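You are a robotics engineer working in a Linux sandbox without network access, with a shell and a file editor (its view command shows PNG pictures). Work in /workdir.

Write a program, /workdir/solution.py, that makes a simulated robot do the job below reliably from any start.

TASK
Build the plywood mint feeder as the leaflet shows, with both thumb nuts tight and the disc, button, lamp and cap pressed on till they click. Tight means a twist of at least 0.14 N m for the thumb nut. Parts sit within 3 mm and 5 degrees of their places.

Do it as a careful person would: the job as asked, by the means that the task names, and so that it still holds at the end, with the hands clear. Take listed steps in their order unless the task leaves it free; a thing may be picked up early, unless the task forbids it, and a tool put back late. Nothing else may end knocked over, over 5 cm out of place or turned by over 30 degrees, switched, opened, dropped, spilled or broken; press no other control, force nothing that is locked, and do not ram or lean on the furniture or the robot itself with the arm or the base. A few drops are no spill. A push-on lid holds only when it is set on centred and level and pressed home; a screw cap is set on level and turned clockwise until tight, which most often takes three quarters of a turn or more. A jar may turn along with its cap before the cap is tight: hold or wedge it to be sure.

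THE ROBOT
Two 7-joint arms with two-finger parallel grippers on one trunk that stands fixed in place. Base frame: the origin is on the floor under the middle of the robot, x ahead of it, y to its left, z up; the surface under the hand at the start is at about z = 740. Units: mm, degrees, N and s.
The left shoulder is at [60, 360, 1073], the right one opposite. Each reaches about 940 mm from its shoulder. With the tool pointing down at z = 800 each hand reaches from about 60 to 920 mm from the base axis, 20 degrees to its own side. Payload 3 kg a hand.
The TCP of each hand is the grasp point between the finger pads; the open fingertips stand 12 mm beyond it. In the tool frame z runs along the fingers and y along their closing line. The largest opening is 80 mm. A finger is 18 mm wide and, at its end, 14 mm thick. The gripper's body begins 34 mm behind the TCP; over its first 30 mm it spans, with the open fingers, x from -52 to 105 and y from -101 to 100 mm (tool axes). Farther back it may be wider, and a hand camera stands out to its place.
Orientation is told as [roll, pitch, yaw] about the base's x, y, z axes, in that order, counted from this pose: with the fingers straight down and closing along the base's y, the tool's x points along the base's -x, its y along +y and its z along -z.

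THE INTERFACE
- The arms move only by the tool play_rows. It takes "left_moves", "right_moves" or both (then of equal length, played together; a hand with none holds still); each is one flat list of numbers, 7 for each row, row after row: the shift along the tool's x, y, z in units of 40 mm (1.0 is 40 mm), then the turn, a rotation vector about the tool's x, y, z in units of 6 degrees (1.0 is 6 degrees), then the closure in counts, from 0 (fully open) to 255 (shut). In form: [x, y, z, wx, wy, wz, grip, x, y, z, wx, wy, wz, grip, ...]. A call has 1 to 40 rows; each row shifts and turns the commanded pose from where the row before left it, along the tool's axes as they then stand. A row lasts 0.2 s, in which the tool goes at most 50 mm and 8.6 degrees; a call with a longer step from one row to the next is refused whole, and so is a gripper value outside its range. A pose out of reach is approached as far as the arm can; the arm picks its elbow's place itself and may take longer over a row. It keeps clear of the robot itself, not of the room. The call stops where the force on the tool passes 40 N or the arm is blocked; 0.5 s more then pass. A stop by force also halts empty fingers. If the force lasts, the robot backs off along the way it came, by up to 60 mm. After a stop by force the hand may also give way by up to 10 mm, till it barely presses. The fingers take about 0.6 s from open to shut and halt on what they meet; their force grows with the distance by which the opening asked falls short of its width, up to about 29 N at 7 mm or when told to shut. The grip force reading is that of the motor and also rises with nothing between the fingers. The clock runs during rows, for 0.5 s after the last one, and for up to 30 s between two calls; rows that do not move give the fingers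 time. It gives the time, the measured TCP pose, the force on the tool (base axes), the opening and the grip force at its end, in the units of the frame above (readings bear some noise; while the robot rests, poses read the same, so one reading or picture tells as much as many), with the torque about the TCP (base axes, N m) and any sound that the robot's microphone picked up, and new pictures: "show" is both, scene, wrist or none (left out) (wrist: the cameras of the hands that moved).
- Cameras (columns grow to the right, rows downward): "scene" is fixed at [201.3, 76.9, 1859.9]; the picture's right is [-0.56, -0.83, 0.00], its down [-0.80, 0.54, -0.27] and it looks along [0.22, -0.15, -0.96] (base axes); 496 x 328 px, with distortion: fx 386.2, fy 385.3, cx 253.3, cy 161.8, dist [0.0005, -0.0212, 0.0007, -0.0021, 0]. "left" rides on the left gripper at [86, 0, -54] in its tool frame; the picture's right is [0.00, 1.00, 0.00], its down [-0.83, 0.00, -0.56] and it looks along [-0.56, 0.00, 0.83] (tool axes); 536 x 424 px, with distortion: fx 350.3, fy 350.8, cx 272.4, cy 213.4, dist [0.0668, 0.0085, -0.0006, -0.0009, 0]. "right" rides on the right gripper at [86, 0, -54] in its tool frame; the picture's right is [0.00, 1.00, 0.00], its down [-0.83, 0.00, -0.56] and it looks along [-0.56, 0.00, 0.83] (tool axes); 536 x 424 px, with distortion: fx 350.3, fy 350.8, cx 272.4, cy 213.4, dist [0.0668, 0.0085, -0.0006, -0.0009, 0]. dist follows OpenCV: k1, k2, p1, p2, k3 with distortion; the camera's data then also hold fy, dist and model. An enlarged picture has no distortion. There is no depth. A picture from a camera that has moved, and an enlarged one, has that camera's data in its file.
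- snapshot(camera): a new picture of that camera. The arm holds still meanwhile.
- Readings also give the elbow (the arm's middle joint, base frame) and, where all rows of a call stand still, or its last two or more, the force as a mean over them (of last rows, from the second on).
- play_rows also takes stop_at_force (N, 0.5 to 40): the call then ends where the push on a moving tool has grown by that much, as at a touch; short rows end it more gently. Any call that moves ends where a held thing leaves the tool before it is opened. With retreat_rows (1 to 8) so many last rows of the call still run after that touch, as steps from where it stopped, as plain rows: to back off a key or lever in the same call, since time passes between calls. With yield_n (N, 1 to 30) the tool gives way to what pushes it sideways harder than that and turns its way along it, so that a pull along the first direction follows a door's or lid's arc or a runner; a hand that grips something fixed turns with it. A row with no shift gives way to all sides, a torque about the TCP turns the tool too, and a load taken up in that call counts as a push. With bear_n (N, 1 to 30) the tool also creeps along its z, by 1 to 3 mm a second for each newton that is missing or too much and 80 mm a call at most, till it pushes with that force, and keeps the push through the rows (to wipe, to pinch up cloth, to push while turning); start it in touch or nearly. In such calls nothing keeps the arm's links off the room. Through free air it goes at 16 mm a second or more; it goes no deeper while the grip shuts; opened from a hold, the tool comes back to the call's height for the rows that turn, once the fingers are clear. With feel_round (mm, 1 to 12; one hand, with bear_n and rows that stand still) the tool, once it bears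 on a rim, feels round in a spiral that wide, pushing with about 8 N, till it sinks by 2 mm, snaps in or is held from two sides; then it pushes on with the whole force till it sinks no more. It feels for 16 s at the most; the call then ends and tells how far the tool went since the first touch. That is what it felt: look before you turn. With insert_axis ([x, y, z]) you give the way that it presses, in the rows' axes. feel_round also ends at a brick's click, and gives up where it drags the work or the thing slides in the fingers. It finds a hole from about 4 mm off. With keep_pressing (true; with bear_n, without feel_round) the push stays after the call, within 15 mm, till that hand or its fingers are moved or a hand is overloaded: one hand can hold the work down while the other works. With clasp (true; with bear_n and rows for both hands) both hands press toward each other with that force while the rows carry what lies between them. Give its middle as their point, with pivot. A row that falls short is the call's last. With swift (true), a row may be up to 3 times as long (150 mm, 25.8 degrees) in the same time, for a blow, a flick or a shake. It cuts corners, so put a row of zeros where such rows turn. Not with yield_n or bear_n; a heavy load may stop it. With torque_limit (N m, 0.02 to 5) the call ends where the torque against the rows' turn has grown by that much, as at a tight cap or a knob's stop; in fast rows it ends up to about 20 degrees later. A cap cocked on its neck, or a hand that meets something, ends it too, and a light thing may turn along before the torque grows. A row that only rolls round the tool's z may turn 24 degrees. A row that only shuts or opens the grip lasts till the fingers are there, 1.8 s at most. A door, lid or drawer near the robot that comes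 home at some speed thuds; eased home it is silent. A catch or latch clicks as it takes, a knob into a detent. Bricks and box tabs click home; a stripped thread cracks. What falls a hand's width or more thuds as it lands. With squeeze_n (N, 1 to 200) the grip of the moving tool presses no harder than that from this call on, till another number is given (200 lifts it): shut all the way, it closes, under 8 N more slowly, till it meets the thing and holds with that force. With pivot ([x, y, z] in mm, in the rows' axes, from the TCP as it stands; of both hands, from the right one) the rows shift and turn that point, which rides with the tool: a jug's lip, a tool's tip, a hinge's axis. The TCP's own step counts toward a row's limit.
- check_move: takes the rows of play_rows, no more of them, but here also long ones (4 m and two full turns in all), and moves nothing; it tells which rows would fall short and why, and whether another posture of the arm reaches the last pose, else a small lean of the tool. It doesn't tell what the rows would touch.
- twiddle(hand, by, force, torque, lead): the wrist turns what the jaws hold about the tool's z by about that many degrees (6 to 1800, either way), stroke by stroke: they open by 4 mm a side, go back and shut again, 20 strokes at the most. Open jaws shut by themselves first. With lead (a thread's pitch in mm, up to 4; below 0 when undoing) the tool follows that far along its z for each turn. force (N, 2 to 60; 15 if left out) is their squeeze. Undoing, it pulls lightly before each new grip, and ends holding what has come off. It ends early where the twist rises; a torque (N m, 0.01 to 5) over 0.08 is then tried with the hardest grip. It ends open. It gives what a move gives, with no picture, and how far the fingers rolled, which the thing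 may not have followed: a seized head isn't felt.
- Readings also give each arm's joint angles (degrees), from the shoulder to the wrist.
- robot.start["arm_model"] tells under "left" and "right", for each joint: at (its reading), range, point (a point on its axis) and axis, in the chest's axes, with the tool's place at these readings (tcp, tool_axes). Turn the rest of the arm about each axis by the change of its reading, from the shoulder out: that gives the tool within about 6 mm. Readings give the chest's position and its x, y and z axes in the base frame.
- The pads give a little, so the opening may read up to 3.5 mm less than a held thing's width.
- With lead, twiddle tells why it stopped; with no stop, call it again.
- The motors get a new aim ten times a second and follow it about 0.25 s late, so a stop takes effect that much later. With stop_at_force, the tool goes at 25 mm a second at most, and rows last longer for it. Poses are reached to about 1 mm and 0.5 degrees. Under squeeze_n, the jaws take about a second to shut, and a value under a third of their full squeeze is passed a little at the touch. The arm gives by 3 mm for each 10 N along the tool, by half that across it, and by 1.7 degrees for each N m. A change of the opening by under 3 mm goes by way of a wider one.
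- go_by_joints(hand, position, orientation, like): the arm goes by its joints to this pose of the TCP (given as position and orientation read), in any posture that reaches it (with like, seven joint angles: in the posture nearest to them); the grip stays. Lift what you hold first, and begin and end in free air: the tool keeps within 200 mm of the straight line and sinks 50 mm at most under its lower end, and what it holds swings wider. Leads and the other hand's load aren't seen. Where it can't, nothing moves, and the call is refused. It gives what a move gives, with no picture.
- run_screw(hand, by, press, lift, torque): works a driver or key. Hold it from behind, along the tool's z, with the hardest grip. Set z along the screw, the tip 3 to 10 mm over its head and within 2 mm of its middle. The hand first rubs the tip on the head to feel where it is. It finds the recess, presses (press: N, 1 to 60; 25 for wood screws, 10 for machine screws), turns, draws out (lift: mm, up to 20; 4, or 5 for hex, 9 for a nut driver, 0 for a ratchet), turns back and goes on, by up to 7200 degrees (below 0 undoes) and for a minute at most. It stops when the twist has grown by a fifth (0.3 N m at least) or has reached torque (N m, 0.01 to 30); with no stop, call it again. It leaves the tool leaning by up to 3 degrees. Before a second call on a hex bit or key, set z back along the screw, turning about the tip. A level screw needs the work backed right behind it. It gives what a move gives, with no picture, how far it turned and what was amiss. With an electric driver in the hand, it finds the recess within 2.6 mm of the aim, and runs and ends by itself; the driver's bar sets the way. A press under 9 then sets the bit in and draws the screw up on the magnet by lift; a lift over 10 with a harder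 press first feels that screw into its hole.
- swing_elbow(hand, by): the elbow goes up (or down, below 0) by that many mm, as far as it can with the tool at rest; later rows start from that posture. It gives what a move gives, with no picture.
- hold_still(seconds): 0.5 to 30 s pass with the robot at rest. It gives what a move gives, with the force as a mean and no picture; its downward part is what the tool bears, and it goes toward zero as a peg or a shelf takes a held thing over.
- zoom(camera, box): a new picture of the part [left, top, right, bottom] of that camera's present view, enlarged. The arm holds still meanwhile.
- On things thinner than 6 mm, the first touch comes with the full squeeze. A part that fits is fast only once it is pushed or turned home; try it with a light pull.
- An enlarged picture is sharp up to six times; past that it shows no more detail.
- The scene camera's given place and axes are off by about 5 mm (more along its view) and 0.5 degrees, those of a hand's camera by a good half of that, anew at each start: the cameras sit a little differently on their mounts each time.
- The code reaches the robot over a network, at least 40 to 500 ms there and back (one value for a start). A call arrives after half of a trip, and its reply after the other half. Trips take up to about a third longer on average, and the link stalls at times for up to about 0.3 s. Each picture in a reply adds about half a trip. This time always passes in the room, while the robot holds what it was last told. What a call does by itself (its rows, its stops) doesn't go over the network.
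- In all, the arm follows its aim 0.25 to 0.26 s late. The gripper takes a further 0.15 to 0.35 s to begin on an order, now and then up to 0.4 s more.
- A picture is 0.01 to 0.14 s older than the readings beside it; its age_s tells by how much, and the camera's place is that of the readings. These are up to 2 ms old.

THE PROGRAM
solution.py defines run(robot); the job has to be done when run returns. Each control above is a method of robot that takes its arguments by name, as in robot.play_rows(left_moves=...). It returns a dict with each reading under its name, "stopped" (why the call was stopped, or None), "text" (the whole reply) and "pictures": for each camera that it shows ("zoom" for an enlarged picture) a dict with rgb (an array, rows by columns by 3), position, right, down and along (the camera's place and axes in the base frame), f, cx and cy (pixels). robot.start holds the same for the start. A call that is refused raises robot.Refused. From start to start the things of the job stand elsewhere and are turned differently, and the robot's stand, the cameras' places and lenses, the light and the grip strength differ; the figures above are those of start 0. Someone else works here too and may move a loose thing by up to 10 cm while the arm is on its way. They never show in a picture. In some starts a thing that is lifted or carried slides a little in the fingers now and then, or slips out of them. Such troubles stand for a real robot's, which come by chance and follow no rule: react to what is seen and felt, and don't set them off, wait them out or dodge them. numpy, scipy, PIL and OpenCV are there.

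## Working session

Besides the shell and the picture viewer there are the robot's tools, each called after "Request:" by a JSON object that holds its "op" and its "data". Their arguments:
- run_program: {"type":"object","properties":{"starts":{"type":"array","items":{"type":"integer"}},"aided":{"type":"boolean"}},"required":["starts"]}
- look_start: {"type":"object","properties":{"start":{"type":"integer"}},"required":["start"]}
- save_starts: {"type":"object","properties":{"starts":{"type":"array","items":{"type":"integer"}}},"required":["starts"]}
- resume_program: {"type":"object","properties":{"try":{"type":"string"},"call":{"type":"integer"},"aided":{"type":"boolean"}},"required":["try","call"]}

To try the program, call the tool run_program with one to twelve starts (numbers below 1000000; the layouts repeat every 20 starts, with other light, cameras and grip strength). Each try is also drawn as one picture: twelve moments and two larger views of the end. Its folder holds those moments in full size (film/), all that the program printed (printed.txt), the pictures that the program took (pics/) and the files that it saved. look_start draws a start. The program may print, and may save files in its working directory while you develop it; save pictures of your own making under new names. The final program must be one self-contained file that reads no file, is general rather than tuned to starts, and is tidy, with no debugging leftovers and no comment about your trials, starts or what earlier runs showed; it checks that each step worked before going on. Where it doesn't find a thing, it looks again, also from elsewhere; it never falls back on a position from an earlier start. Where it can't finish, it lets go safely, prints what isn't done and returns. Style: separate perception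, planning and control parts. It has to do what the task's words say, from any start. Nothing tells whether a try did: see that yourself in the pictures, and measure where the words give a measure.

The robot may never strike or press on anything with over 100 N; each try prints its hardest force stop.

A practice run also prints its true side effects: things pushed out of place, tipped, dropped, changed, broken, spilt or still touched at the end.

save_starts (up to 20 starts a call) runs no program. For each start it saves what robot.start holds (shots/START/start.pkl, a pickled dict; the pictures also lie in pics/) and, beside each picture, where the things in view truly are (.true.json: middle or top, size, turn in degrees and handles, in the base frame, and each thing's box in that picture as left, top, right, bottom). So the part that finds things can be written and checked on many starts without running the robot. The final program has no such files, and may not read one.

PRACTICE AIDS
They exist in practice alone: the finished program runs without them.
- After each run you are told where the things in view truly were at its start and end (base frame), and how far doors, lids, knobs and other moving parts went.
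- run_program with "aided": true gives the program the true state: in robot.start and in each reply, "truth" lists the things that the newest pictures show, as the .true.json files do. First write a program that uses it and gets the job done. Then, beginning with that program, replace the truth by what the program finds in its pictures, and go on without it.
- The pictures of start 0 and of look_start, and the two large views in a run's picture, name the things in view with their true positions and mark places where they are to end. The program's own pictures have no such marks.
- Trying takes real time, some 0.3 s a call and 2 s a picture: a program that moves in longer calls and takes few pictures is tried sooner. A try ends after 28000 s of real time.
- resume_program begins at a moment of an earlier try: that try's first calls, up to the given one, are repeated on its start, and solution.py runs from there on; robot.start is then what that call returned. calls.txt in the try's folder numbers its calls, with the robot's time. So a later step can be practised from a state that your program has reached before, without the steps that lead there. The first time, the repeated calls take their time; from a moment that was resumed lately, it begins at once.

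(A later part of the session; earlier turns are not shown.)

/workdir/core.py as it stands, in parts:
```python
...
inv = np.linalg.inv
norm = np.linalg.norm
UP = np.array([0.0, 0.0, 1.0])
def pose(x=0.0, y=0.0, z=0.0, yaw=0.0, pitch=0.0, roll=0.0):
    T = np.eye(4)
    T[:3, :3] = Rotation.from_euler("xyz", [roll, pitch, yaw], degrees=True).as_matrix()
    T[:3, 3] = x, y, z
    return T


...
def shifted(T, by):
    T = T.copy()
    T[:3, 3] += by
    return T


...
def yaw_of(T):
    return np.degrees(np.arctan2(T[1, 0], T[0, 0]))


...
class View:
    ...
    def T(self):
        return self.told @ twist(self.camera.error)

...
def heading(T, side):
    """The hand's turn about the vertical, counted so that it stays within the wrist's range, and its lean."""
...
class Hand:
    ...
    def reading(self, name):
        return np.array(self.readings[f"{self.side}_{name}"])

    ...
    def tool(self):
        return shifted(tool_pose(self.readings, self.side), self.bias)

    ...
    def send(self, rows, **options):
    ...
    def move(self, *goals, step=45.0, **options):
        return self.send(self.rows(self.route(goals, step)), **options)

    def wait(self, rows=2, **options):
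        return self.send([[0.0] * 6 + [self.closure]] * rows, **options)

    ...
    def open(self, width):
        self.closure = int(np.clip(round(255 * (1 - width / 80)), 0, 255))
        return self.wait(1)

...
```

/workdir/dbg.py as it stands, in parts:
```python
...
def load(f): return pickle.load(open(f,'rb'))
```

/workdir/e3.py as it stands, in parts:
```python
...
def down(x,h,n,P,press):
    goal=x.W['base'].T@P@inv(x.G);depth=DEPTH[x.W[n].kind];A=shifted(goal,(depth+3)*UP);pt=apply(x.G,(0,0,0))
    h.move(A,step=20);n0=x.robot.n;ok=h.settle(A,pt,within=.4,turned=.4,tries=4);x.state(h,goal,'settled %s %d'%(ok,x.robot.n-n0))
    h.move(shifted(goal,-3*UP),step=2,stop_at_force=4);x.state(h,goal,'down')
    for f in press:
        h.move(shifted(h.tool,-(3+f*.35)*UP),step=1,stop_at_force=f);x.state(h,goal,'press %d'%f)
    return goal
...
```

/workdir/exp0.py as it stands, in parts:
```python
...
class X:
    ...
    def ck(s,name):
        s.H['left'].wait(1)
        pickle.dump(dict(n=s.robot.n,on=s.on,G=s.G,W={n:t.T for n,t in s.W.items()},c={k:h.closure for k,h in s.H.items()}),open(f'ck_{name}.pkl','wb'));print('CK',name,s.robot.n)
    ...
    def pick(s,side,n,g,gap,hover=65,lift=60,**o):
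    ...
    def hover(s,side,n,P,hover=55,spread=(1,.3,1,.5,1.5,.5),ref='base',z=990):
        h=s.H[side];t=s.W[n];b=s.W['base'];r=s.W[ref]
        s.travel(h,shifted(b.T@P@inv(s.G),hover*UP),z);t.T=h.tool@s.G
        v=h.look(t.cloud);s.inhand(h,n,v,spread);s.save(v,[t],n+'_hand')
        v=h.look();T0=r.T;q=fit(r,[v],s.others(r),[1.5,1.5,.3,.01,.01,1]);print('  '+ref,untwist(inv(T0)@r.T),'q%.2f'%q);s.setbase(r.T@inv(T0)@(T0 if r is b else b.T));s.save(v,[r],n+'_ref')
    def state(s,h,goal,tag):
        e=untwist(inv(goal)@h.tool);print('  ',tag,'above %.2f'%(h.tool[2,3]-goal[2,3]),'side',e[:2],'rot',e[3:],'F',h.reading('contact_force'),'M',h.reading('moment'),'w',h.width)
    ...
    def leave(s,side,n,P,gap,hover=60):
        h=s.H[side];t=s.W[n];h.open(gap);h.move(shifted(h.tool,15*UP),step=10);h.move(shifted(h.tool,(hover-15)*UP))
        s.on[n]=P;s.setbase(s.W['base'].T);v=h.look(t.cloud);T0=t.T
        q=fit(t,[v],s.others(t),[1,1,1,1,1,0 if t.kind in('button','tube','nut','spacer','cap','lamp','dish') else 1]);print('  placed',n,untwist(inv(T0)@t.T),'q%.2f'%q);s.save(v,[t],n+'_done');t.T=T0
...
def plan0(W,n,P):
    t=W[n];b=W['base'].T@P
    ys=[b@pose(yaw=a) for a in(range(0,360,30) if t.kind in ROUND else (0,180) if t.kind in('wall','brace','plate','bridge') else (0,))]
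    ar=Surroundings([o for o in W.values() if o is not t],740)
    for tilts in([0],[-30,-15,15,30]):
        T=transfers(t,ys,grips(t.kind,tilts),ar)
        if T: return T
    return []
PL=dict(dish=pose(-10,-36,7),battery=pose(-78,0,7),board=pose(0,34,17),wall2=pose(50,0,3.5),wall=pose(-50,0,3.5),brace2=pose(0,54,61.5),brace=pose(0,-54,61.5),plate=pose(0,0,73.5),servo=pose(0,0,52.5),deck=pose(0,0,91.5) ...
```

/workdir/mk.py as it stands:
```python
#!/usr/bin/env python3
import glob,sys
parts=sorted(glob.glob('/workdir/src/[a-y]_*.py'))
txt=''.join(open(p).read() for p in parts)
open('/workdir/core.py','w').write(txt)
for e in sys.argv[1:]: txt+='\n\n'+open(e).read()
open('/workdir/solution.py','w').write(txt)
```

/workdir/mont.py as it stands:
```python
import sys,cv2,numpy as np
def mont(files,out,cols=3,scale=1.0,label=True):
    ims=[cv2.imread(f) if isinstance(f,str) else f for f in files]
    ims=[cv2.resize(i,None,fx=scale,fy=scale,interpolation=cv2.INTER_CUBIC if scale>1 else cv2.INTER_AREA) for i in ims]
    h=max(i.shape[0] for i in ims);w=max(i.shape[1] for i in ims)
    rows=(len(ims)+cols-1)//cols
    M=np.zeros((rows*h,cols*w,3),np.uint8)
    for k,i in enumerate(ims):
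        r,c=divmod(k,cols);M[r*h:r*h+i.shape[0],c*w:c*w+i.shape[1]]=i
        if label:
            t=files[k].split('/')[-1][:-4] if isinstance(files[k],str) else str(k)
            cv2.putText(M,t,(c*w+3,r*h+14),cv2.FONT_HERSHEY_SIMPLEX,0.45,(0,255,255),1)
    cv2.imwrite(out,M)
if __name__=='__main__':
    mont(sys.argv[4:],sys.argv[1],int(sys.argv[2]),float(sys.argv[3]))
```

View /workdir/runs/016_start0/film.png

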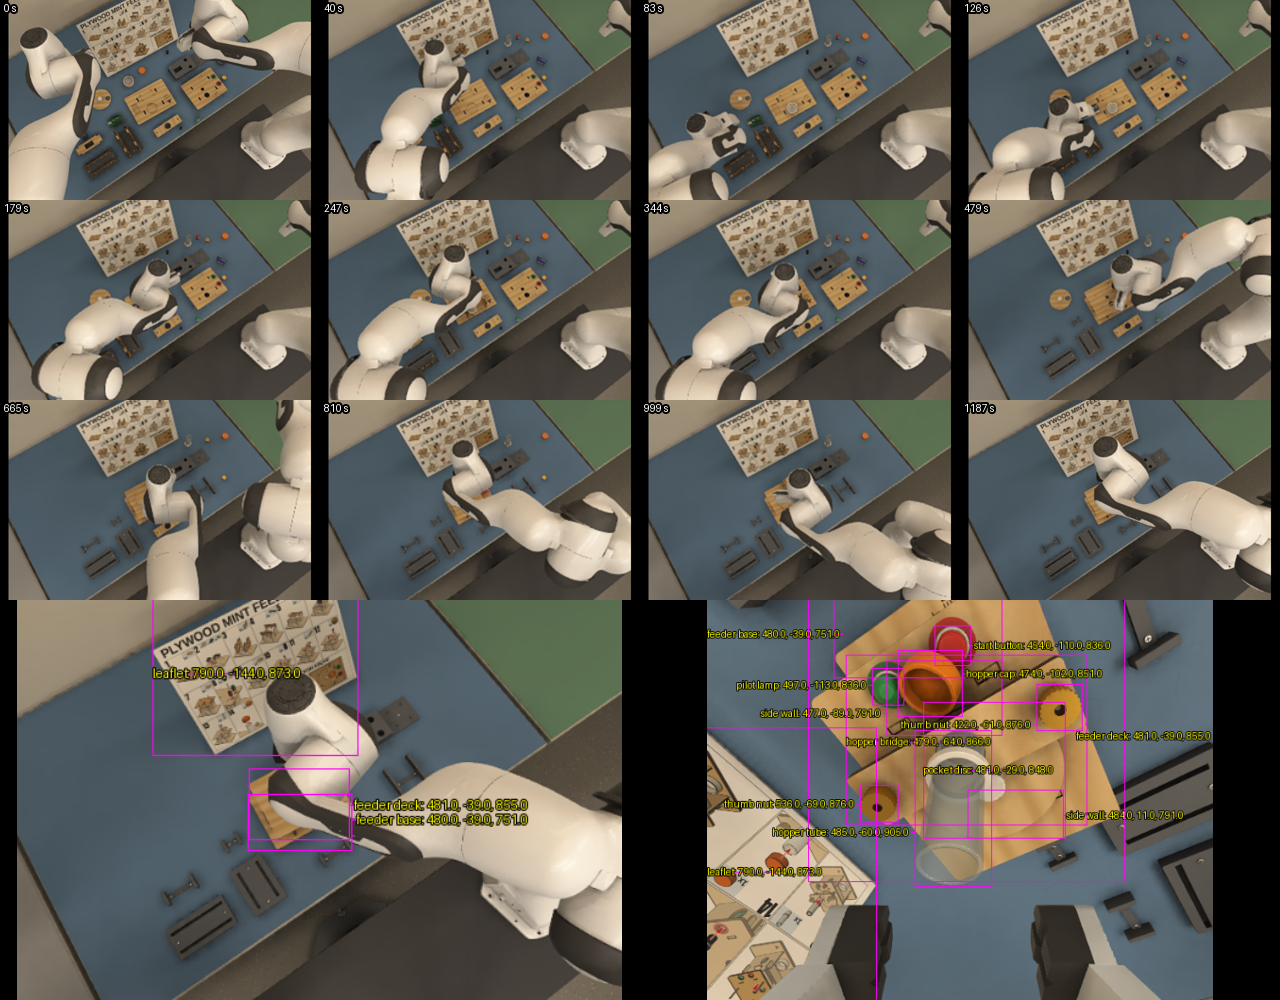

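```bash
cd /workdir/runs/016_start0 && ls o*png | tr '\n' ' '; python3 ../../mont.py ../../v/a.png 4 0.9 o*lamp_hand.png o*lamp_done.png o*disc_done.png o*bridge_hand.png o*_nut_hand.png o*_nut_done.png o*nut2_done.png o*tube_hand.png o*tube_ref.png o*tube_done.png o*cap_hand.png o*cap_done.png; tail -3 calls.txt
```

```text
o01_cap_see.png o02_dish_see.png o03_dish_hand.png o04_dish_ref.png o05_dish_done.png o06_battery_see.png o07_battery_hand.png o08_battery_ref.png o09_battery_done.png o10_board_see.png o11_board_hand.png o12_board_ref.png o13_board_done.png o14_wall2_see.png o15_wall2_hand.png o16_wall2_ref.png o17_wall2_done.png o18_wall_see.png o19_wall_hand.png o20_wall_ref.png o21_wall_done.png o22_brace2_see.png o23_brace2_hand.png o24_brace2_ref.png o25_brace2_done.png o26_brace_see.png o27_brace_hand.png o28_brace_ref.png o29_brace_done.png o30_plate_see.png o31_plate_hand.png o32_plate_ref.png o33_plate_done.png o34_servo_see.png o35_servo_hand.png o36_servo_ref.png o37_servo_done.png o38_deck_see.png o39_deck_hand.png o40_deck_ref.png o41_deck_done.png o42_button_see.png o43_button_hand.png o44_button_ref.png o45_button_done.png o46_lamp_see.png o47_lamp_hand.png o48_lamp_ref.png o49_lamp_done.png o50_disc_see.png o51_disc_hand.png o52_disc_ref.png o53_disc_done.png o54_spacer_see.png o55_spacer_hand.png o56_spacer_ref.png o57_spacer_done.png o58_spacer2_see.png o59_spacer2_hand.png o60_spacer2_ref.png o61_spacer2_done.png o62_bridge_see.png o63_bridge_hand.png o64_bridge_ref.png o65_bridge_done.png o66_nut_see.png o67_nut_hand.png o68_nut_ref.png o69_nut_done.png o70_nut2_see.png o71_nut2_hand.png o72_nut2_ref.png o73_nut2_done.png o74_tube_see.png o75_tube_hand.png o76_tube_ref.png o77_tube_done.png o78_cap_see.png o79_cap_hand.png o80_cap_ref.png o81_cap_done.png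 545 1185.3 s play_rows
546 1185.5 s zoom
547 1186.7 s play_rows
```

View /workdir/v/a.png

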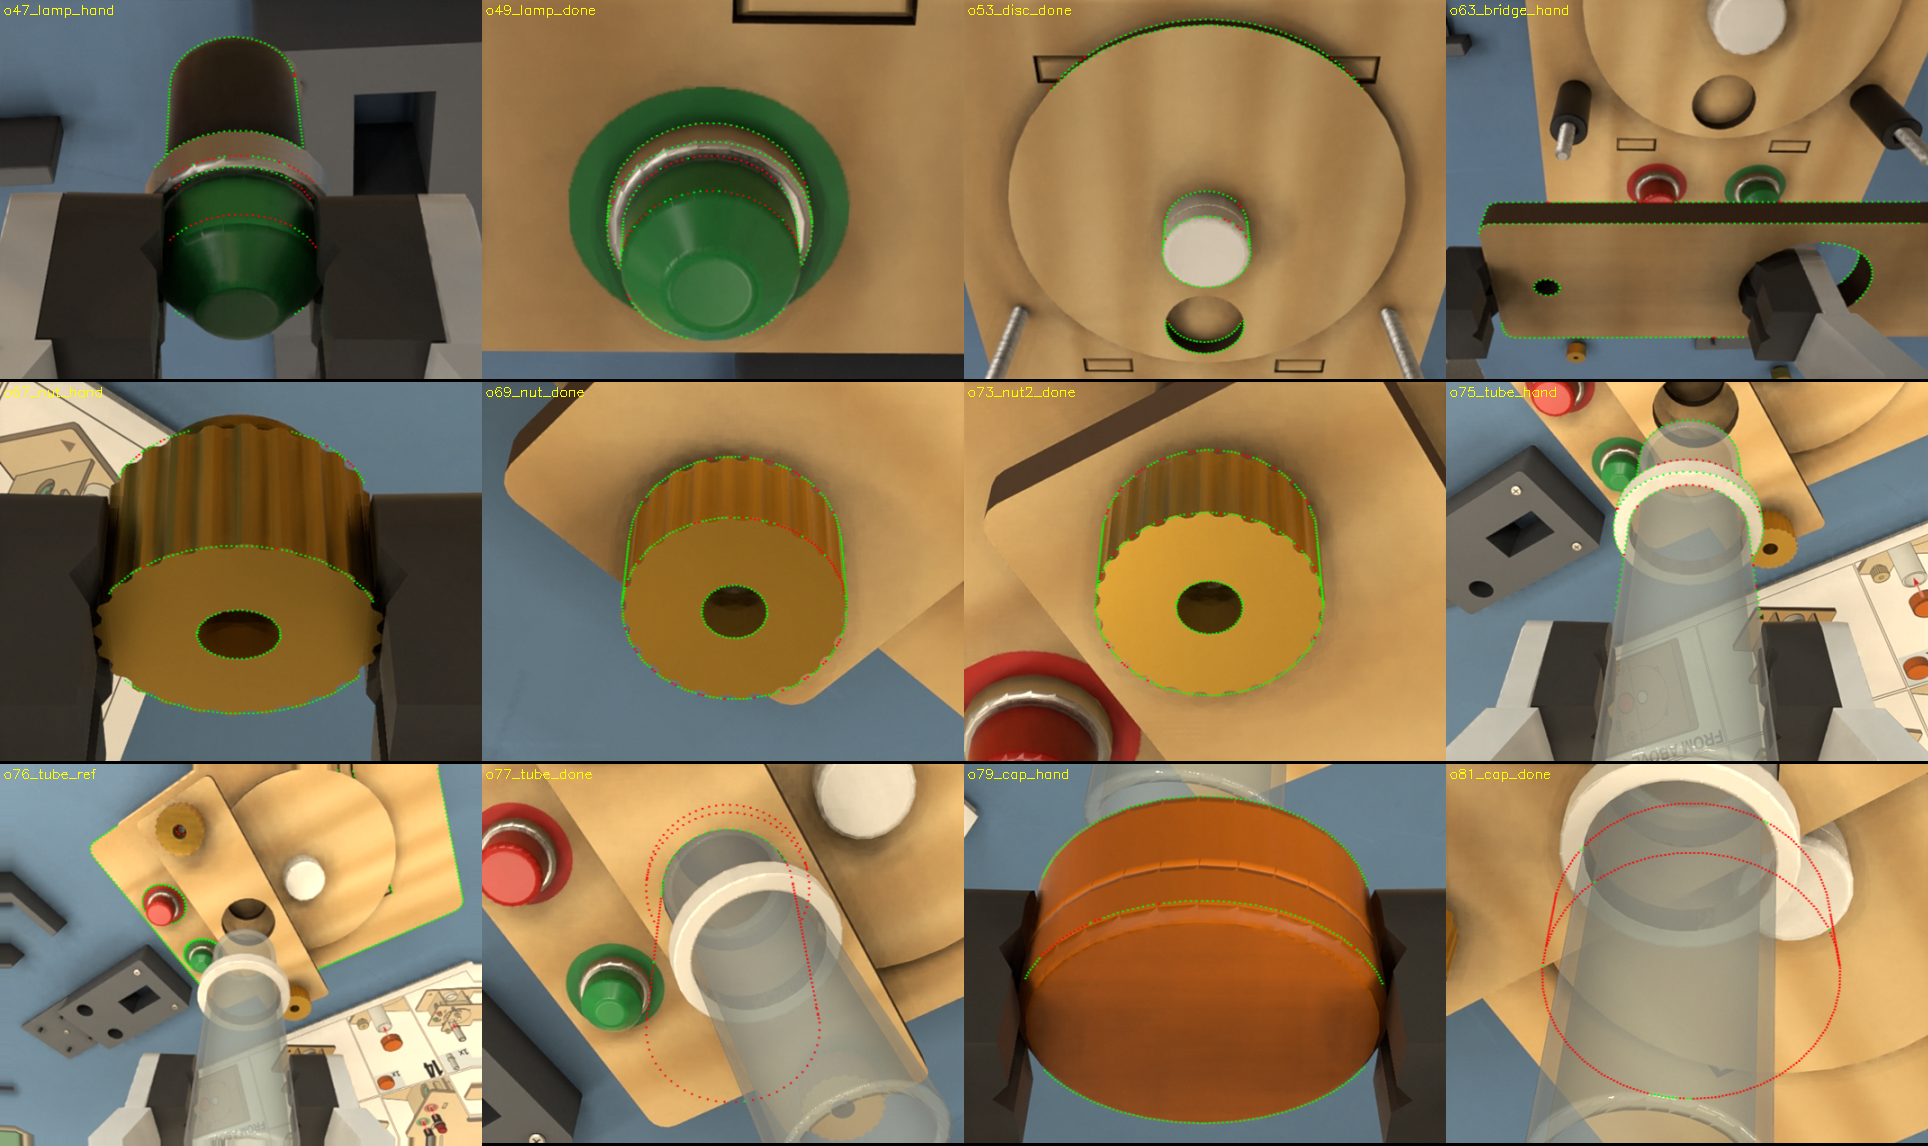

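```bash
cd /workdir/runs/016_start0 && stat -c '%y %n' solution.py o01*png o13*png o41*png o61*png o65*png o68*png o69*png o73*png o81*png printed.txt film.png | cut -c12-19,36-; awk '{print $4}' calls.txt | sort | uniq -c; sed -n '448,460p' calls.txt; ls pics | head -30 | tr '\n' ' '; stat -c '%y %n' pics/* | cut -c12-19,36- | grep png | awk 'NR%8==0'
```

```text
00:31:09 solution.py
00:31:21 o01_cap_see.png
00:34:04 o13_board_done.png
00:41:30 o41_deck_done.png
00:46:19 o61_spacer2_done.png
00:47:16 o65_bridge_done.png
00:47:49 o68_nut_ref.png
00:53:48 o69_nut_done.png
00:59:33 o73_nut2_done.png
01:02:00 o81_cap_done.png
01:02:01 printed.txt
00:00:00 film.png
    460 play_rows
     24 snapshot
      6 twiddle
     57 zoom
448 756.0 s play_rows
449 756.8 s play_rows
450 758.7 s play_rows
451 760.6 s play_rows
452 810.1 s twiddle
453 860.8 s twiddle
454 910.6 s twiddle
455 911.8 s play_rows
456 913.1 s play_rows
457 914.3 s play_rows
458 914.5 s zoom
459 915.7 s play_rows
460 920.7 s play_rows
000_left.json 000_left.png 000_right.json 000_right.png 000_scene.json 000_scene.png 004_zoom.json 004_zoom.png 022_zoom.json 022_zoom.png 033_zoom.json 033_zoom.png 034_left.json 034_left.png 047_zoom.json 047_zoom.png 051_zoom.json 051_zoom.png 065_zoom.json 065_zoom.png 066_left.json 066_left.png 077_zoom.json 077_zoom.png 081_zoom.json 081_zoom.png 093_zoom.json 093_zoom.png 094_left.json 094_left.png 00:00:00 pics/047_zoom.png
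00:00:00 pics/107_zoom.png
00:00:00 pics/166_zoom.png
00:00:00 pics/224_zoom.png
00:00:00 pics/281_zoom.png
00:00:00 pics/339_zoom.png
00:00:00 pics/393_zoom.png
00:00:00 pics/453_zoom.png
00:00:00 pics/511_zoom.png
00:00:00 pics/572_zoom.png
```

```bash
cd /workdir && cat > e4.py <<'EOF'
def spin(x,h,goal,n):
    turn=lambda a:[0,0,0,0,0,a/6]
    for k in range(14):
        allow=x.rd.get(h.side+" joints allow a turn about the tool's z of")
        j7=h.reading('joint angles')[6]
        if k==0: yaw0=heading(h.tool,h.side)[0];print('allow',allow,'j7',j7,'yaw',yaw0)
        z=h.tool[2,3]
        if k==0:
            fwd=int(min(allow[0]-15,240)//24)
            r=h.send([[0,0,.025,0,0,0,255]]+[turn(24)+[255]]*fwd,torque_limit=.08)
            top=h.tool.copy();top[2,3]=z;N=10
        else:
            h.closure=int(255*(1-27/80));end=top.copy();end[2,3]=max(goal[2,3],top[2,3]-.53*k)
            rows=[[0]*6+[h.closure]]+h.rows([end])+[turn(-24)+[h.closure]]*N+[[0]*6+[255],[0,0,.025,0,0,0,255]]
            h.send(rows);h.closure=255
            r=h.send([turn(24)+[255]]*N,torque_limit=.08)
        x.state(h,goal@pose(yaw=yaw_of(inv(goal)@h.tool)),'stroke %d t=%.0f j7 %.0f'%(k,x.rd['clock'],h.reading('joint angles')[6]))
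        if r['stopped']: print(r['stopped']);break
    print([float(h.wait(1)[h.side+'_moment'][2]) for _ in range(4)])
    for lim in(.1,.1,.1):
        a=h.reading('joint angles')[6];r=h.send([turn(1)+[255]]*30,torque_limit=lim);print('slow',h.reading('joint angles')[6]-a,r['stopped'],[float(h.wait(1)[h.side+'_moment'][2]) for _ in range(4)])
        if abs(h.reading('moment')[2])>.17: break
def run(robot):
    x=X(robot,'/workdir/runs/016_start0/ck_bridge.pkl')
    for n in('nut','nut2','tube','cap'):
        t=x.W[n];P=PL[n];p=plan0(x.W,n,P)[0];h=x.H[p.side];P=inv(x.W['base'].T)@p.goal;print('==',n,p.side,p.grip.T[:3,3],'gap',p.gap)
        x.pick(p.side,n,p.grip.T,p.gap)
        x.hover(p.side,n,P,spread=(1,.3,1,.5,1.5,0),ref='deck',z=1060);x.ck(n+'_h')
        goal=down(x,h,n,P,())
        if n=='nut': spin(x,h,goal,n)
        if n=='nut2':
            for k in range(3):
                r=x.robot.twiddle(hand=p.side,by=1800 if k==0 else 720,lead=0.8,torque=0.2);x.rd.update(r);x.state(h,goal,'twiddled')
                if r['fingers rolled']<700: break
        if n=='tube' and h.tool[2,3]-goal[2,3]>10:
            h.wait(2,bear_n=8,feel_round=2.5);x.state(h,goal,'felt')
            h.move(shifted(h.tool,-(h.tool[2,3]-goal[2,3]+3)*UP),step=2,stop_at_force=4);x.state(h,goal,'down')
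        if n=='cap':
            for f in(8,14,20): h.move(shifted(h.tool,-(2+f*.35)*UP),step=1,stop_at_force=f);x.state(h,goal,'press %d'%f)
        x.leave(p.side,n,P,p.grip.width+8);x.ck(n)
EOF
python3 mk.py exp0.py e3.py e4.py
```

```text
(no output)
```

Request:
{"op": "resume_program", "data": {"try": "016_start0", "call": 430}}

```text
start 0: the program ran to its end; ended at 1135 s after 138 calls; force stops 0; side effects: none; picture: runs/017_start0/film.png
truly, at the start (base frame, mm): feeder base middle [480.0, -39.0, 751.0], turned -94.0 degrees; side wall middle [370.0, 175.0, 790.0], turned -90.0 degrees; cross brace middle [338.0, 305.0, 758.0], turned -90.0 degrees; side wall middle [370.0, 125.0, 790.0], turned -90.0 degrees; cross brace middle [382.0, 305.0, 758.0], turned -90.0 degrees; servo plate middle [460.0, 305.0, 759.0], turned -90.0 degrees; controller board middle [489.0, 151.0, 756.0], turned -101.0 degrees; block battery middle [523.0, 308.0, 749.0], turned 94.0 degrees; catch dish middle [624.0, -5.0, 750.0], turned -93.0 degrees; hopper bridge middle [332.0, -40.0, 759.0], turned 0.0 degrees; feeder deck middle [385.0, -290.0, 785.0], turned -90.0 degrees; servo middle [455.0, -451.0, 766.0], turned -151.0 degrees; spacer middle [649.0, -254.0, 752.0], turned 100.0 degrees; spacer middle [289.0, -85.0, 752.0], turned 11.0 degrees; hopper tube middle [628.0, -367.0, 782.0], turned 48.0 degrees; start button middle [632.0, -434.0, 756.0], turned -32.0 degrees
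truly, at the end (base frame, mm): feeder base middle [480.0, -39.0, 751.0], turned -94.0 degrees; side wall middle [483.0, 11.0, 791.0], turned -94.0 degrees; side wall middle [477.0, -89.0, 791.0], turned -94.0 degrees; catch dish middle [445.0, -27.0, 757.0], turned 173.0 degrees; hopper bridge middle [332.0, -40.0, 759.0], turned 0.0 degrees; feeder deck middle [480.0, -39.0, 855.0], turned -93.0 degrees; spacer middle [510.0, -108.0, 844.0], turned 103.0 degrees; spacer middle [422.0, -61.0, 850.0], turned 49.0 degrees; hopper tube middle [478.0, -66.0, 886.0], turned 14.0 degrees; start button middle [632.0, -434.0, 756.0], turned -32.0 degrees; thumb nut middle [421.0, -61.0, 876.0], turned 104.0 degrees; thumb nut middle [535.0, -68.0, 876.0], turned 90.0 degrees; pocket disc middle [480.0, -29.0, 848.0], turned -94.0 degrees; hopper cap middle [478.0, -66.0, 927.0], turned -100.0 degrees; leaflet middle [790.0, -144.0, 873.0], turned -93.0 degrees
rs rolled: 970.0 | strokes: 6 {'fingers rolled': 970.0, 'strokes': 6}
   twiddled above 7.07 side [ 0.95 -0.11] rot [ 0.21 -0.75 70.57] F [-0.2  0.  -0.6] M [ 0.   -0.01 -0.04] w 30.6
   [514 twiddle] fingers rolled: 720.0 | strokes: 5 {'fingers rolled': 720.0, 'strokes': 5}
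   twiddled above 5.87 side [ 1.04 -1.25] rot [ 0.76 -0.23 70.67] F [ 0.  -0.6 -0.5] M [-0.01  0.02  0.04] w 29.7
   [515 twiddle] fingers rolled: 668.0 | strokes: 9 | stopped: the twist at the wrist rose to the torque asked for {'fingers rolled': 668.0, 'strokes': 9}
   STOP the twist at the wrist rose to the torque asked for
   twiddled above 5.37 side [4.34 1.85] rot [ 1.01  0.06 -0.12] F [-0.9  0.7 -0.7] M [0.01 0.01 0.  ] w 30.3
  placed nut2 [-0.99 -0.04  1.27  0.12  0.01 -0.  ] q0.88
CK nut2 520
== tube right [ 0.  0. 71.] gap 39.9
tube seen [-0.16 -0.12 -0.   -0.   -0.    0.  ] q0.97
  shut w 27.0 F [-0.1 -0.3 -0.8] M [-0.02 -0.01  0.03] gf 28.6 off [-0.21  0.72  0.51 -0.1  -0.3   0.1 ]
  lifted w 27.0 F [ 0.6 -0.8 -0.6] M [ 0.01  0.01 -0.03]
  in hand [ 0.85 -0.23 -0.05 -0.06 -0.17  0.  ] q0.84
  deck [-0.15 -0.48  0.13  0.   -0.    0.55] q0.97
CK tube_h 534
   settled True 0 above 27.17 side [-0.12 -0.12] rot [0.04 0.04 0.13] F [ 0.1 -0.3 -0.6] M [ 0.01 -0.01  0.02] w 27.0
   down above -1.53 side [ 0.08 -1.12] rot [ 0.04 -0.06  0.13] F [0.3 0.5 1.4] M [ 0.03 -0.05 -0.03] w 27.0
  placed tube [-0.22 -0.92 -1.32 -0.02  0.18  0.  ] q0.96
CK tube 541
== cap right [ 0.  0. 13.] gap 45.9
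cap seen [ 0.24 -0.56 -0.    0.    0.   -0.  ] q0.99
  shut w 33.1 F [-0.5  0.2 -0.4] M [ 0.   -0.03  0.02] gf 28.9 off [-0.31  0.4   0.    0.   -0.   -0.  ]
  lifted w 33.1 F [ 0.9 -0.1  0.4] M [ 0.    0.   -0.02]
  in hand [ 0.61 -0.23 -0.57 -0.48 -1.54 -0.  ] q0.98
  deck [-0.04  0.28 -0.31  0.   -0.    0.02] q0.97
CK cap_h 554
   settled False 4 above 13.12 side [0.49 0.11] rot [-0.08  0.35 -0.27] F [ 0.3  0.1 -0.6] M [0.01 0.04 0.  ] w 33.1
   down above 1.62 side [-0.46  0.15] rot [-0.09 -0.24  0.24] F [-0.9  0.1  1.6] M [ 0.   -0.02  0.  ] w 33.1
   [561 play_rows] heard: snap {'heard': 'snap'}
   press 8 above 0.62 side [-0.15 -0.78] rot [-0.09 -0.14  0.24] F [ 0.2 -1.1  0.6] M [0.02 0.   0.03] w 33.1
   press 14 above 0.52 side [-0.68 -0.68] rot [-0.09 -0.24  0.24] F [-0.2 -0.2  1.9] M [-0.02 -0.02 -0.01] w 33.1
   press 20 above 0.22 side [-0.88 -1.15] rot [-0.19 -0.54  0.24] F [-0.8  1.2  1.6] M [0.03 0.   0.01] w 33.1
  placed cap [-0.23 -0.2  -0.12  0.05  0.52  0.  ] q0.99
CK cap 568
```

```bash
cd /workdir; awk '/== nut /,/CK nut2 /' runs/017_start0/printed.txt | cut -c1-300; sed -n '1,3p;425,432p' runs/017_start0/calls.txt; diff <(head -430 runs/016_start0/calls.txt) <(head -430 runs/017_start0/calls.txt) | head
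```

```text
== nut right [ 0.   0.  17.5] gap 31.6
nut seen [-0.19  0.46  0.   -0.    0.    0.  ] q0.90
  shut w 18.6 F [-0.4  0.8 -0.2] M [ 0.01 -0.01 -0.02] gf 29.2 off [ 0.07 -0.   -0.23 -0.3   0.2   0.  ]
  lifted w 18.6 F [-1.   0.   0.5] M [-0.02  0.01  0.  ]
  in hand [ 0.24 -0.2  -0.06 -0.1   0.11  0.  ] q0.95
  deck [ 0.16  0.48  0.08  0.   -0.   -0.19] q0.90
CK nut_h 444
   settled False 4 above 11.17 side [0.   0.01] rot [-0.1   0.01 -0.35] F [ 0.   0.2 -0.9] M [-0.03 -0.01  0.  ] w 18.6
   down above 4.87 side [ 0.72 -0.03] rot [-0.2   0.11 -0.35] F [0.8 0.4 0.4] M [ 0.01  0.   -0.03] w 18.6
allow [170.0, -190.0] j7 -43.5 yaw 41.3
   stroke 0 t=747 j7 93 above 4.47 side [-0.34 -0.15] rot [ 0.15  0.07 -0.  ] F [-1.  -1.6  2.2] M [-0.02  0.06  0.01] w 18.6
   stroke 1 t=754 j7 93 above 3.67 side [-0.84 -0.55] rot [ 0.05  0.17 -0.  ] F [ 0.8 -0.2 -0.2] M [-0.01  0.1  -0.02] w 18.6
   stroke 2 t=761 j7 93 above 2.57 side [0.24 0.12] rot [ 0.15 -0.23  0.  ] F [-0.6 -0.4  2.3] M [-0.01  0.04  0.  ] w 18.6
   stroke 3 t=768 j7 93 above 1.87 side [-0.89 -0.33] rot [ 0.05  0.27 -0.  ] F [-0.7  0.8  0.2] M [ 0.03  0.   -0.02] w 18.6
   stroke 4 t=775 j7 93 above 1.87 side [-0.21 -0.49] rot [-0.05  0.17  0.  ] F [ 0.6 -0.4 -0.2] M [-0.05  0.12  0.03] w 18.6
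   stroke 5 t=783 j7 93 above 0.87 side [0.34 0.09] rot [ 0.25  0.07 -0.  ] F [-1.1 -0.5  0.2] M [-0.01  0.04  0.02] w 18.6
   stroke 6 t=790 j7 93 above 1.37 side [-0.12 -0.11] rot [ 0.15 -0.13  0.  ] F [-0.6  0.4  2.7] M [ 0.    0.01 -0.04] w 18.6
   stroke 7 t=797 j7 92 above -0.43 side [-1.16 -0.18] rot [ 0.25  0.17 -0.  ] F [-0.5 -0.6  0.4] M [-0.05 -0.01  0.01] w 18.6
   stroke 8 t=805 j7 93 above 0.17 side [ 0.32 -0.42] rot [ 0.25 -0.13  0.  ] F [-0.7 -0.3  2.1] M [ 0.04  0.05 -0.01] w 18.6
   STOP stopped in row 6 (right hand): the torque grew by the amount asked; the commanded pose is now the measured one
   stroke 9 t=811 j7 -52 above -1.23 side [0.49 0.55] rot [-0.02 -0.3  -0.  ] F [0.3 0.8 0.3] M [-0.07  0.02 -0.04] w 18.6
stopped in row 6 (right hand): the torque grew by the amount asked; the commanded pose is now the measured one
[-0.05, -0.04, -0.04, -0.02]
   STOP stopped in row 3 (right hand): the torque grew by the amount asked; the commanded pose is now the measured one
slow 1.1999999999999957 stopped in row 3 (right hand): the torque grew by the amount asked; the commanded pose is now the measured one [-0.06, -0.1, -0.03, -0.05]
   STOP stopped in row 3 (right hand): the torque grew by the amount asked; the commanded pose is now the measured one
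slow 1.0 stopped in row 3 (right hand): the torque grew by the amount asked; the commanded pose is now the measured one [0.01, 0.01, 0.01, -0.02]
   STOP stopped in row 2 (right hand): the torque grew by the amount asked; the commanded pose is now the measured one
slow 0.6000000000000014 stopped in row 2 (right hand): the torque grew by the amount asked; the commanded pose is now the measured one [0.02, -0.03, -0.02, -0.04]
  placed nut [ 0.04 -0.33  1.12 -0.23 -0.13  0.  ] q0.82
CK nut 493
== nut2 right [ 0.   0.  17.5] gap 31.6
nut2 seen [ 0.09 -0.58  0.   -0.    0.    0.  ] q0.92
  shut w 19.0 F [ 0.   0.4 -0.5] M [-0.04  0.    0.04] gf 28.8 off [-0.15 -0.02 -0.74 -0.    0.1   0.2 ]
  lifted w 19.0 F [ 0.2  0.4 -0.2] M [ 0.03 -0.01 -0.01]
  in hand [-0.13 -0.2   0.56  0.12  0.65  0.  ] q0.97
  deck [-0.18 -0.39  0.12  0.   -0.    0.13] q0.86
CK nut2_h 506
   settled False 4 above 11.17 side [-0.17  0.27] rot [ 0.21  0.16 -0.12] F [-0.4 -0.8 -1.2] M [ 0.01 -0.01  0.01] w 19.0
   down above 8.77 side [-0.79  0.21] rot [-0.39  0.16 -0.12] F [-0.1  0.4  0. ] M [-0.01  0.02 -0.02] w 19.0
   [513 twiddle] fingers rolled: 970.0 | strokes: 6 {'fingers rolled': 970.0, 'strokes': 6}
   twiddled above 7.07 side [ 0.95 -0.11] rot [ 0.21 -0.75 70.57] F [-0.2  0.  -0.6] M [ 0.   -0.01 -0.04] w 30.6
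   [514 twiddle] fingers rolled: 720.0 | strokes: 5 {'fingers rolled': 720.0, 'strokes': 5}
   twiddled above 5.87 side [ 1.04 -1.25] rot [ 0.76 -0.23 70.67] F [ 0.  -0.6 -0.5] M [-0.01  0.02  0.04] w 29.7
   [515 twiddle] fingers rolled: 668.0 | strokes: 9 | stopped: the twist at the wrist rose to the torque asked for {'fingers rolled': 668.0, 'strokes': 9}
   STOP the twist at the wrist rose to the torque asked for
   twiddled above 5.37 side [4.34 1.85] rot [ 1.01  0.06 -0.12] F [-0.9  0.7 -0.7] M [0.01 0.01 0.  ] w 30.3
  placed nut2 [-0.99 -0.04  1.27  0.12  0.01 -0.  ] q0.88
CK nut2 520
1 5.3 s play_rows
2 8.7 s play_rows
3 8.8 s zoom
425 702.8 s play_rows
426 704.4 s play_rows
427 705.6 s play_rows
428 706.9 s play_rows
429 707.0 s zoom
430 708.6 s play_rows
431 714.7 s play_rows
432 721.2 s play_rows
2,430c2,430
< 2 8.8 s play_rows
< 3 8.9 s zoom
< 4 10.6 s play_rows
< 5 12.0 s play_rows
< 6 13.2 s play_rows
< 7 15.1 s play_rows
< 8 16.4 s play_rows
< 9 17.9 s play_rows
< 10 19.1 s play_rows
```

View /workdir/runs/017_start0/film.png

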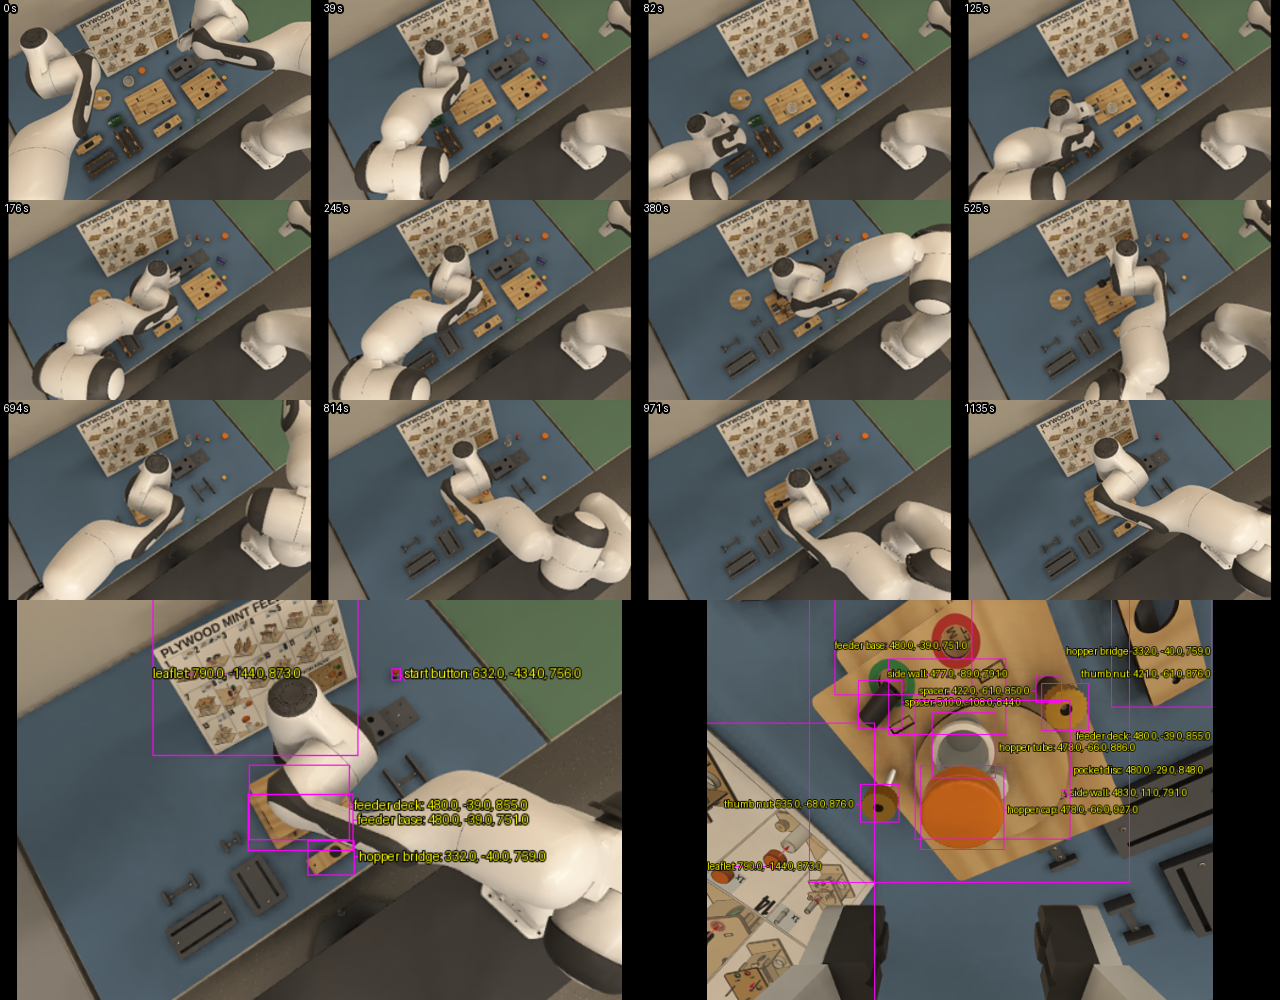

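```bash
cd /workdir
python3 - <<'EOF'
import dbg
S=dbg.load('runs/007_start21/survey.pkl')
print(len(S),[k for k in S[0]])
for t in S[0]['truth'][:3]: print(t)
p=S[0]['pictures']['left'];print({k:v for k,v in p.items() if k!='rgb'})
for r in S: print(r['left_position'],r['left_orientation'],r['right_position'],r['right_orientation'])
EOF
sed -n 1,60p runs/007_start21/solution.py | tail -32
```

```text
4 ['stopped', 'text', 'clock', 'left_position', 'left_orientation', 'left_contact_force', 'left_moment', 'left_width', 'left_gripper_force', 'left_joint angles', 'left_elbow', 'right_position', 'right_orientation', 'right_contact_force', 'right_moment', 'right_width', 'right_gripper_force', 'right_joint angles', 'right_elbow', "left joints allow a turn about the tool's z of", "right joints allow a turn about the tool's z of", 'chest position', 'chest axes', 'truth', 'pictures']
{'name': 'feeder base', 'centre': [520.0, 10.0, 751.0], 'size': [210.0, 150.0, 22.0], 'yaw': -90.0, 'tilt': 0, 'foot_top_z': [740.0, 762.0]}
{'name': 'side wall', 'centre': [420.0, 225.0, 790.0], 'size': [6.0, 134.0, 94.0], 'yaw': -90.0, 'tilt': 0, 'foot_top_z': [743.0, 837.0]}
{'name': 'cross brace', 'centre': [388.0, 355.0, 758.0], 'size': [130.0, 6.0, 30.0], 'yaw': -90.0, 'tilt': 0, 'foot_top_z': [743.0, 773.0]}
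{'position': array([ 599.5,  129.5, 1150.9]), 'right': array([ 0.,  1., -0.]), 'down': array([ 0.97, -0.  ,  0.25]), 'along': array([ 0.25, -0.  , -0.97]), 'f': 350.3, 'cx': 272.4, 'cy': 213.4, 'fy': 350.8, 'dist': array([ 0.07,  0.01, -0.  , -0.  ,  0.  ]), 'model': 'radial', 'age_s': 0.121}
[662.4, 129.7, 1070.4] [0.1, 19.9, -0.1] [661.0, -399.8, 1069.6] [-0.2, 19.8, -0.2]
[661.1, 401.2, 1068.9] [-0.2, 19.9, 0.1] [661.6, -129.5, 1070.8] [0.2, 20.3, 0.3]
[411.0, 401.2, 1057.2] [0.2, 34.1, 0.2] [412.6, -130.5, 1055.1] [0.1, 33.8, 0.0]
[412.3, 128.8, 1057.5] [0.2, 34.1, 0.1] [412.7, -400.6, 1060.7] [0.0, 33.9, -0.1]
import sys,os; sys.path.insert(0,'/workdir')
from lib0 import *
def run(robot):
    t0=time.time()
    st={'r':robot.start}
    L=Arm(robot,'left',st);Rr=Arm(robot,'right',st)
    def both(a,b):
        ra,rb=L.rows(*a),Rr.rows(*b);n=max(len(ra),len(rb))+1
        ra+=[[0]*7]*(n-len(ra));rb+=[[0]*7]*(n-len(rb))
        st['r']=r=robot.play_rows(left_moves=[float(x) for w in ra for x in w],right_moves=[float(x) for w in rb for x in w],show='wrist')
        return r
    def cam(x,y,pitch):
        R=rpy(0,pitch,0);return np.array([x,y,1150])-R@[86,0,-54],R
    out=[]
    for (x,pitch,yl,yr) in[(600,20,130,-400),(600,20,400,-130),(370,34,400,-130),(370,34,130,-400)]:
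        r=both(cam(x,yl,pitch),cam(x,yr,pitch));out.append(r)
    pickle.dump(out,open('survey.pkl','wb'))
    print(t0%10000,time.time()%10000)
```

```bash
cd /workdir && cat > sv.py <<'EOF'
import numpy as np,dbg,glob
NAMES={'feeder base':'base','side wall':'wall','cross brace':'brace','servo plate':'plate','controller board':'board','block battery':'battery','catch dish':'dish','hopper bridge':'bridge','feeder deck':'deck','servo':'servo','spacer':'spacer','hopper tube':'tube','start button':'button','pilot lamp':'lamp','thumb nut':'nut','pocket disc':'disc','hopper cap':'cap','leaflet':'leaflet'}
def survey(n): return dbg.load(glob.glob(f'/workdir/runs/00[78]_start{n}/survey.pkl')[0])
def truth(n):
    out=[]
    ts=[t for r in survey(n) for t in r['truth']]
    import json
    for f in glob.glob(f'/workdir/shots/{n-20}/pics/*.true.json'):
        j=json.load(open(f));ts+=j if isinstance(j,list) else j.get('things',[])
    for t in ts:
        if 'centre' in t and not any(o['name']==t['name'] and np.linalg.norm(np.subtract(o['centre'],t['centre']))<4 for o in out): out.append(t)
    return out
EOF
python3 - <<'EOF'
from sv import *
import collections
print(open(glob.glob('/workdir/shots/1/pics/*.true.json')[0]).read()[:400])
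for n in range(20,40):
    T=truth(n);c=collections.Counter(NAMES.get(t['name'],t['name']) for t in T)
    miss=[k for k in NAMES.values() if c[k]!=(2 if k in('wall','brace','spacer','nut') else 1)]
    print(n,len(T),'missing',miss,'| odd:',[(NAMES.get(t['name']),t['centre'],t['tilt'],t['foot_top_z']) for t in T if t['tilt']>1 or (t['foot_top_z'][0]>741 and NAMES.get(t['name']) not in('wall','brace','plate','bridge','deck','board'))],[t['foot_top_z'][0] for t in T if t['name']=='controller board'])
print([(NAMES.get(t['name']),t['size']) for t in truth(20)],[t for t in truth(20) if t['name']=='leaflet'])
EOF
```

```text
{"time_s": 0.0, "things": [{"name": "feeder base", "centre": [520.0, 10.0, 751.0], "size": [210.0, 150.0, 22.0], "yaw": -90.0, "tilt": 0, "foot_top_z": [740.0, 762.0], "box": [211, 109, 294, 173]}, {"name": "side wall", "centre": [420.0, 225.0, 790.0], "size": [6.0, 134.0, 94.0], "yaw": -90.0, "tilt": 0, "foot_top_z": [743.0, 837.0], "box": [172, 159, 188, 214]}, {"name": "cross brace", "centre": 
20 16 missing ['lamp', 'nut', 'disc', 'cap', 'leaflet'] | odd: [] [750.0]
21 16 missing ['lamp', 'nut', 'disc', 'cap', 'leaflet'] | odd: [('servo', [563.0, -413.0, 750.0], 90, [740.0, 760.0]), ('button', [370.0, -111.0, 769.0], 0, [753.0, 785.0])] [750.0]
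22 17 missing ['nut', 'disc', 'cap', 'leaflet'] | odd: [] [740.0]
23 17 missing ['lamp', 'nut', 'disc', 'cap', 'leaflet'] | odd: [] [750.0]
24 16 missing ['lamp', 'nut', 'disc', 'cap', 'leaflet'] | odd: [('spacer', [476.0, -371.0, 757.0], 0, [745.0, 770.0])] [750.0]
25 16 missing ['lamp', 'nut', 'disc', 'cap', 'leaflet'] | odd: [] [750.0]
26 16 missing ['lamp', 'nut', 'disc', 'cap', 'leaflet'] | odd: [] [750.0]
27 16 missing ['lamp', 'nut', 'disc', 'cap', 'leaflet'] | odd: [] [740.0]
28 17 missing ['nut', 'disc', 'cap', 'leaflet'] | odd: [] [740.0]
29 17 missing ['nut', 'disc', 'cap', 'leaflet'] | odd: [('servo', [553.0, -411.0, 750.0], 90, [740.0, 760.0])] [750.0]
30 16 missing ['lamp', 'nut', 'disc', 'cap', 'leaflet'] | odd: [] [750.0]
31 16 missing ['lamp', 'nut', 'disc', 'cap', 'leaflet'] | odd: [] [750.0]
32 16 missing ['lamp', 'nut', 'disc', 'cap', 'leaflet'] | odd: [('servo', [485.0, -240.0, 769.0], 0, [743.0, 796.0])] [750.0]
33 21 missing ['leaflet'] | odd: [] [750.0]
34 17 missing ['nut', 'disc', 'cap', 'leaflet'] | odd: [] [750.0]
35 16 missing ['lamp', 'nut', 'disc', 'cap', 'leaflet'] | odd: [('button', [533.0, -273.0, 761.0], 0, [745.0, 777.0])] [750.0]
36 17 missing ['nut', 'disc', 'cap', 'leaflet'] | odd: [] [740.0]
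37 17 missing ['nut', 'disc', 'cap', 'leaflet'] | odd: [('servo', [635.0, -90.0, 769.0], 0, [743.0, 796.0])] [740.0]
38 16 missing ['lamp', 'nut', 'disc', 'cap', 'leaflet'] | odd: [] [740.0]
39 16 missing ['lamp', 'nut', 'disc', 'cap', 'leaflet'] | odd: [] [750.0]
[('base', [210.0, 150.0, 22.0]), ('wall', [6.0, 134.0, 94.0]), ('brace', [130.0, 6.0, 30.0]), ('wall', [6.0, 134.0, 94.0]), ('brace', [130.0, 6.0, 30.0]), ('plate', [124.0, 42.0, 6.0]), ('board', [70.0, 46.0, 12.0]), ('battery', [26.0, 48.0, 18.0]), ('dish', [52.0, 52.0, 20.0]), ('bridge', [40.0, 138.0, 6.0]), ('deck', [180.0, 144.0, 46.0]), ('servo', [54.0, 20.0, 53.0]), ('spacer', [13.0, 13.0, 25.0]), ('spacer', [13.0, 13.0, 25.0]), ('tube', [35.0, 35.0, 85.0]), ('button', [20.0, 20.0, 32.0])] []
```

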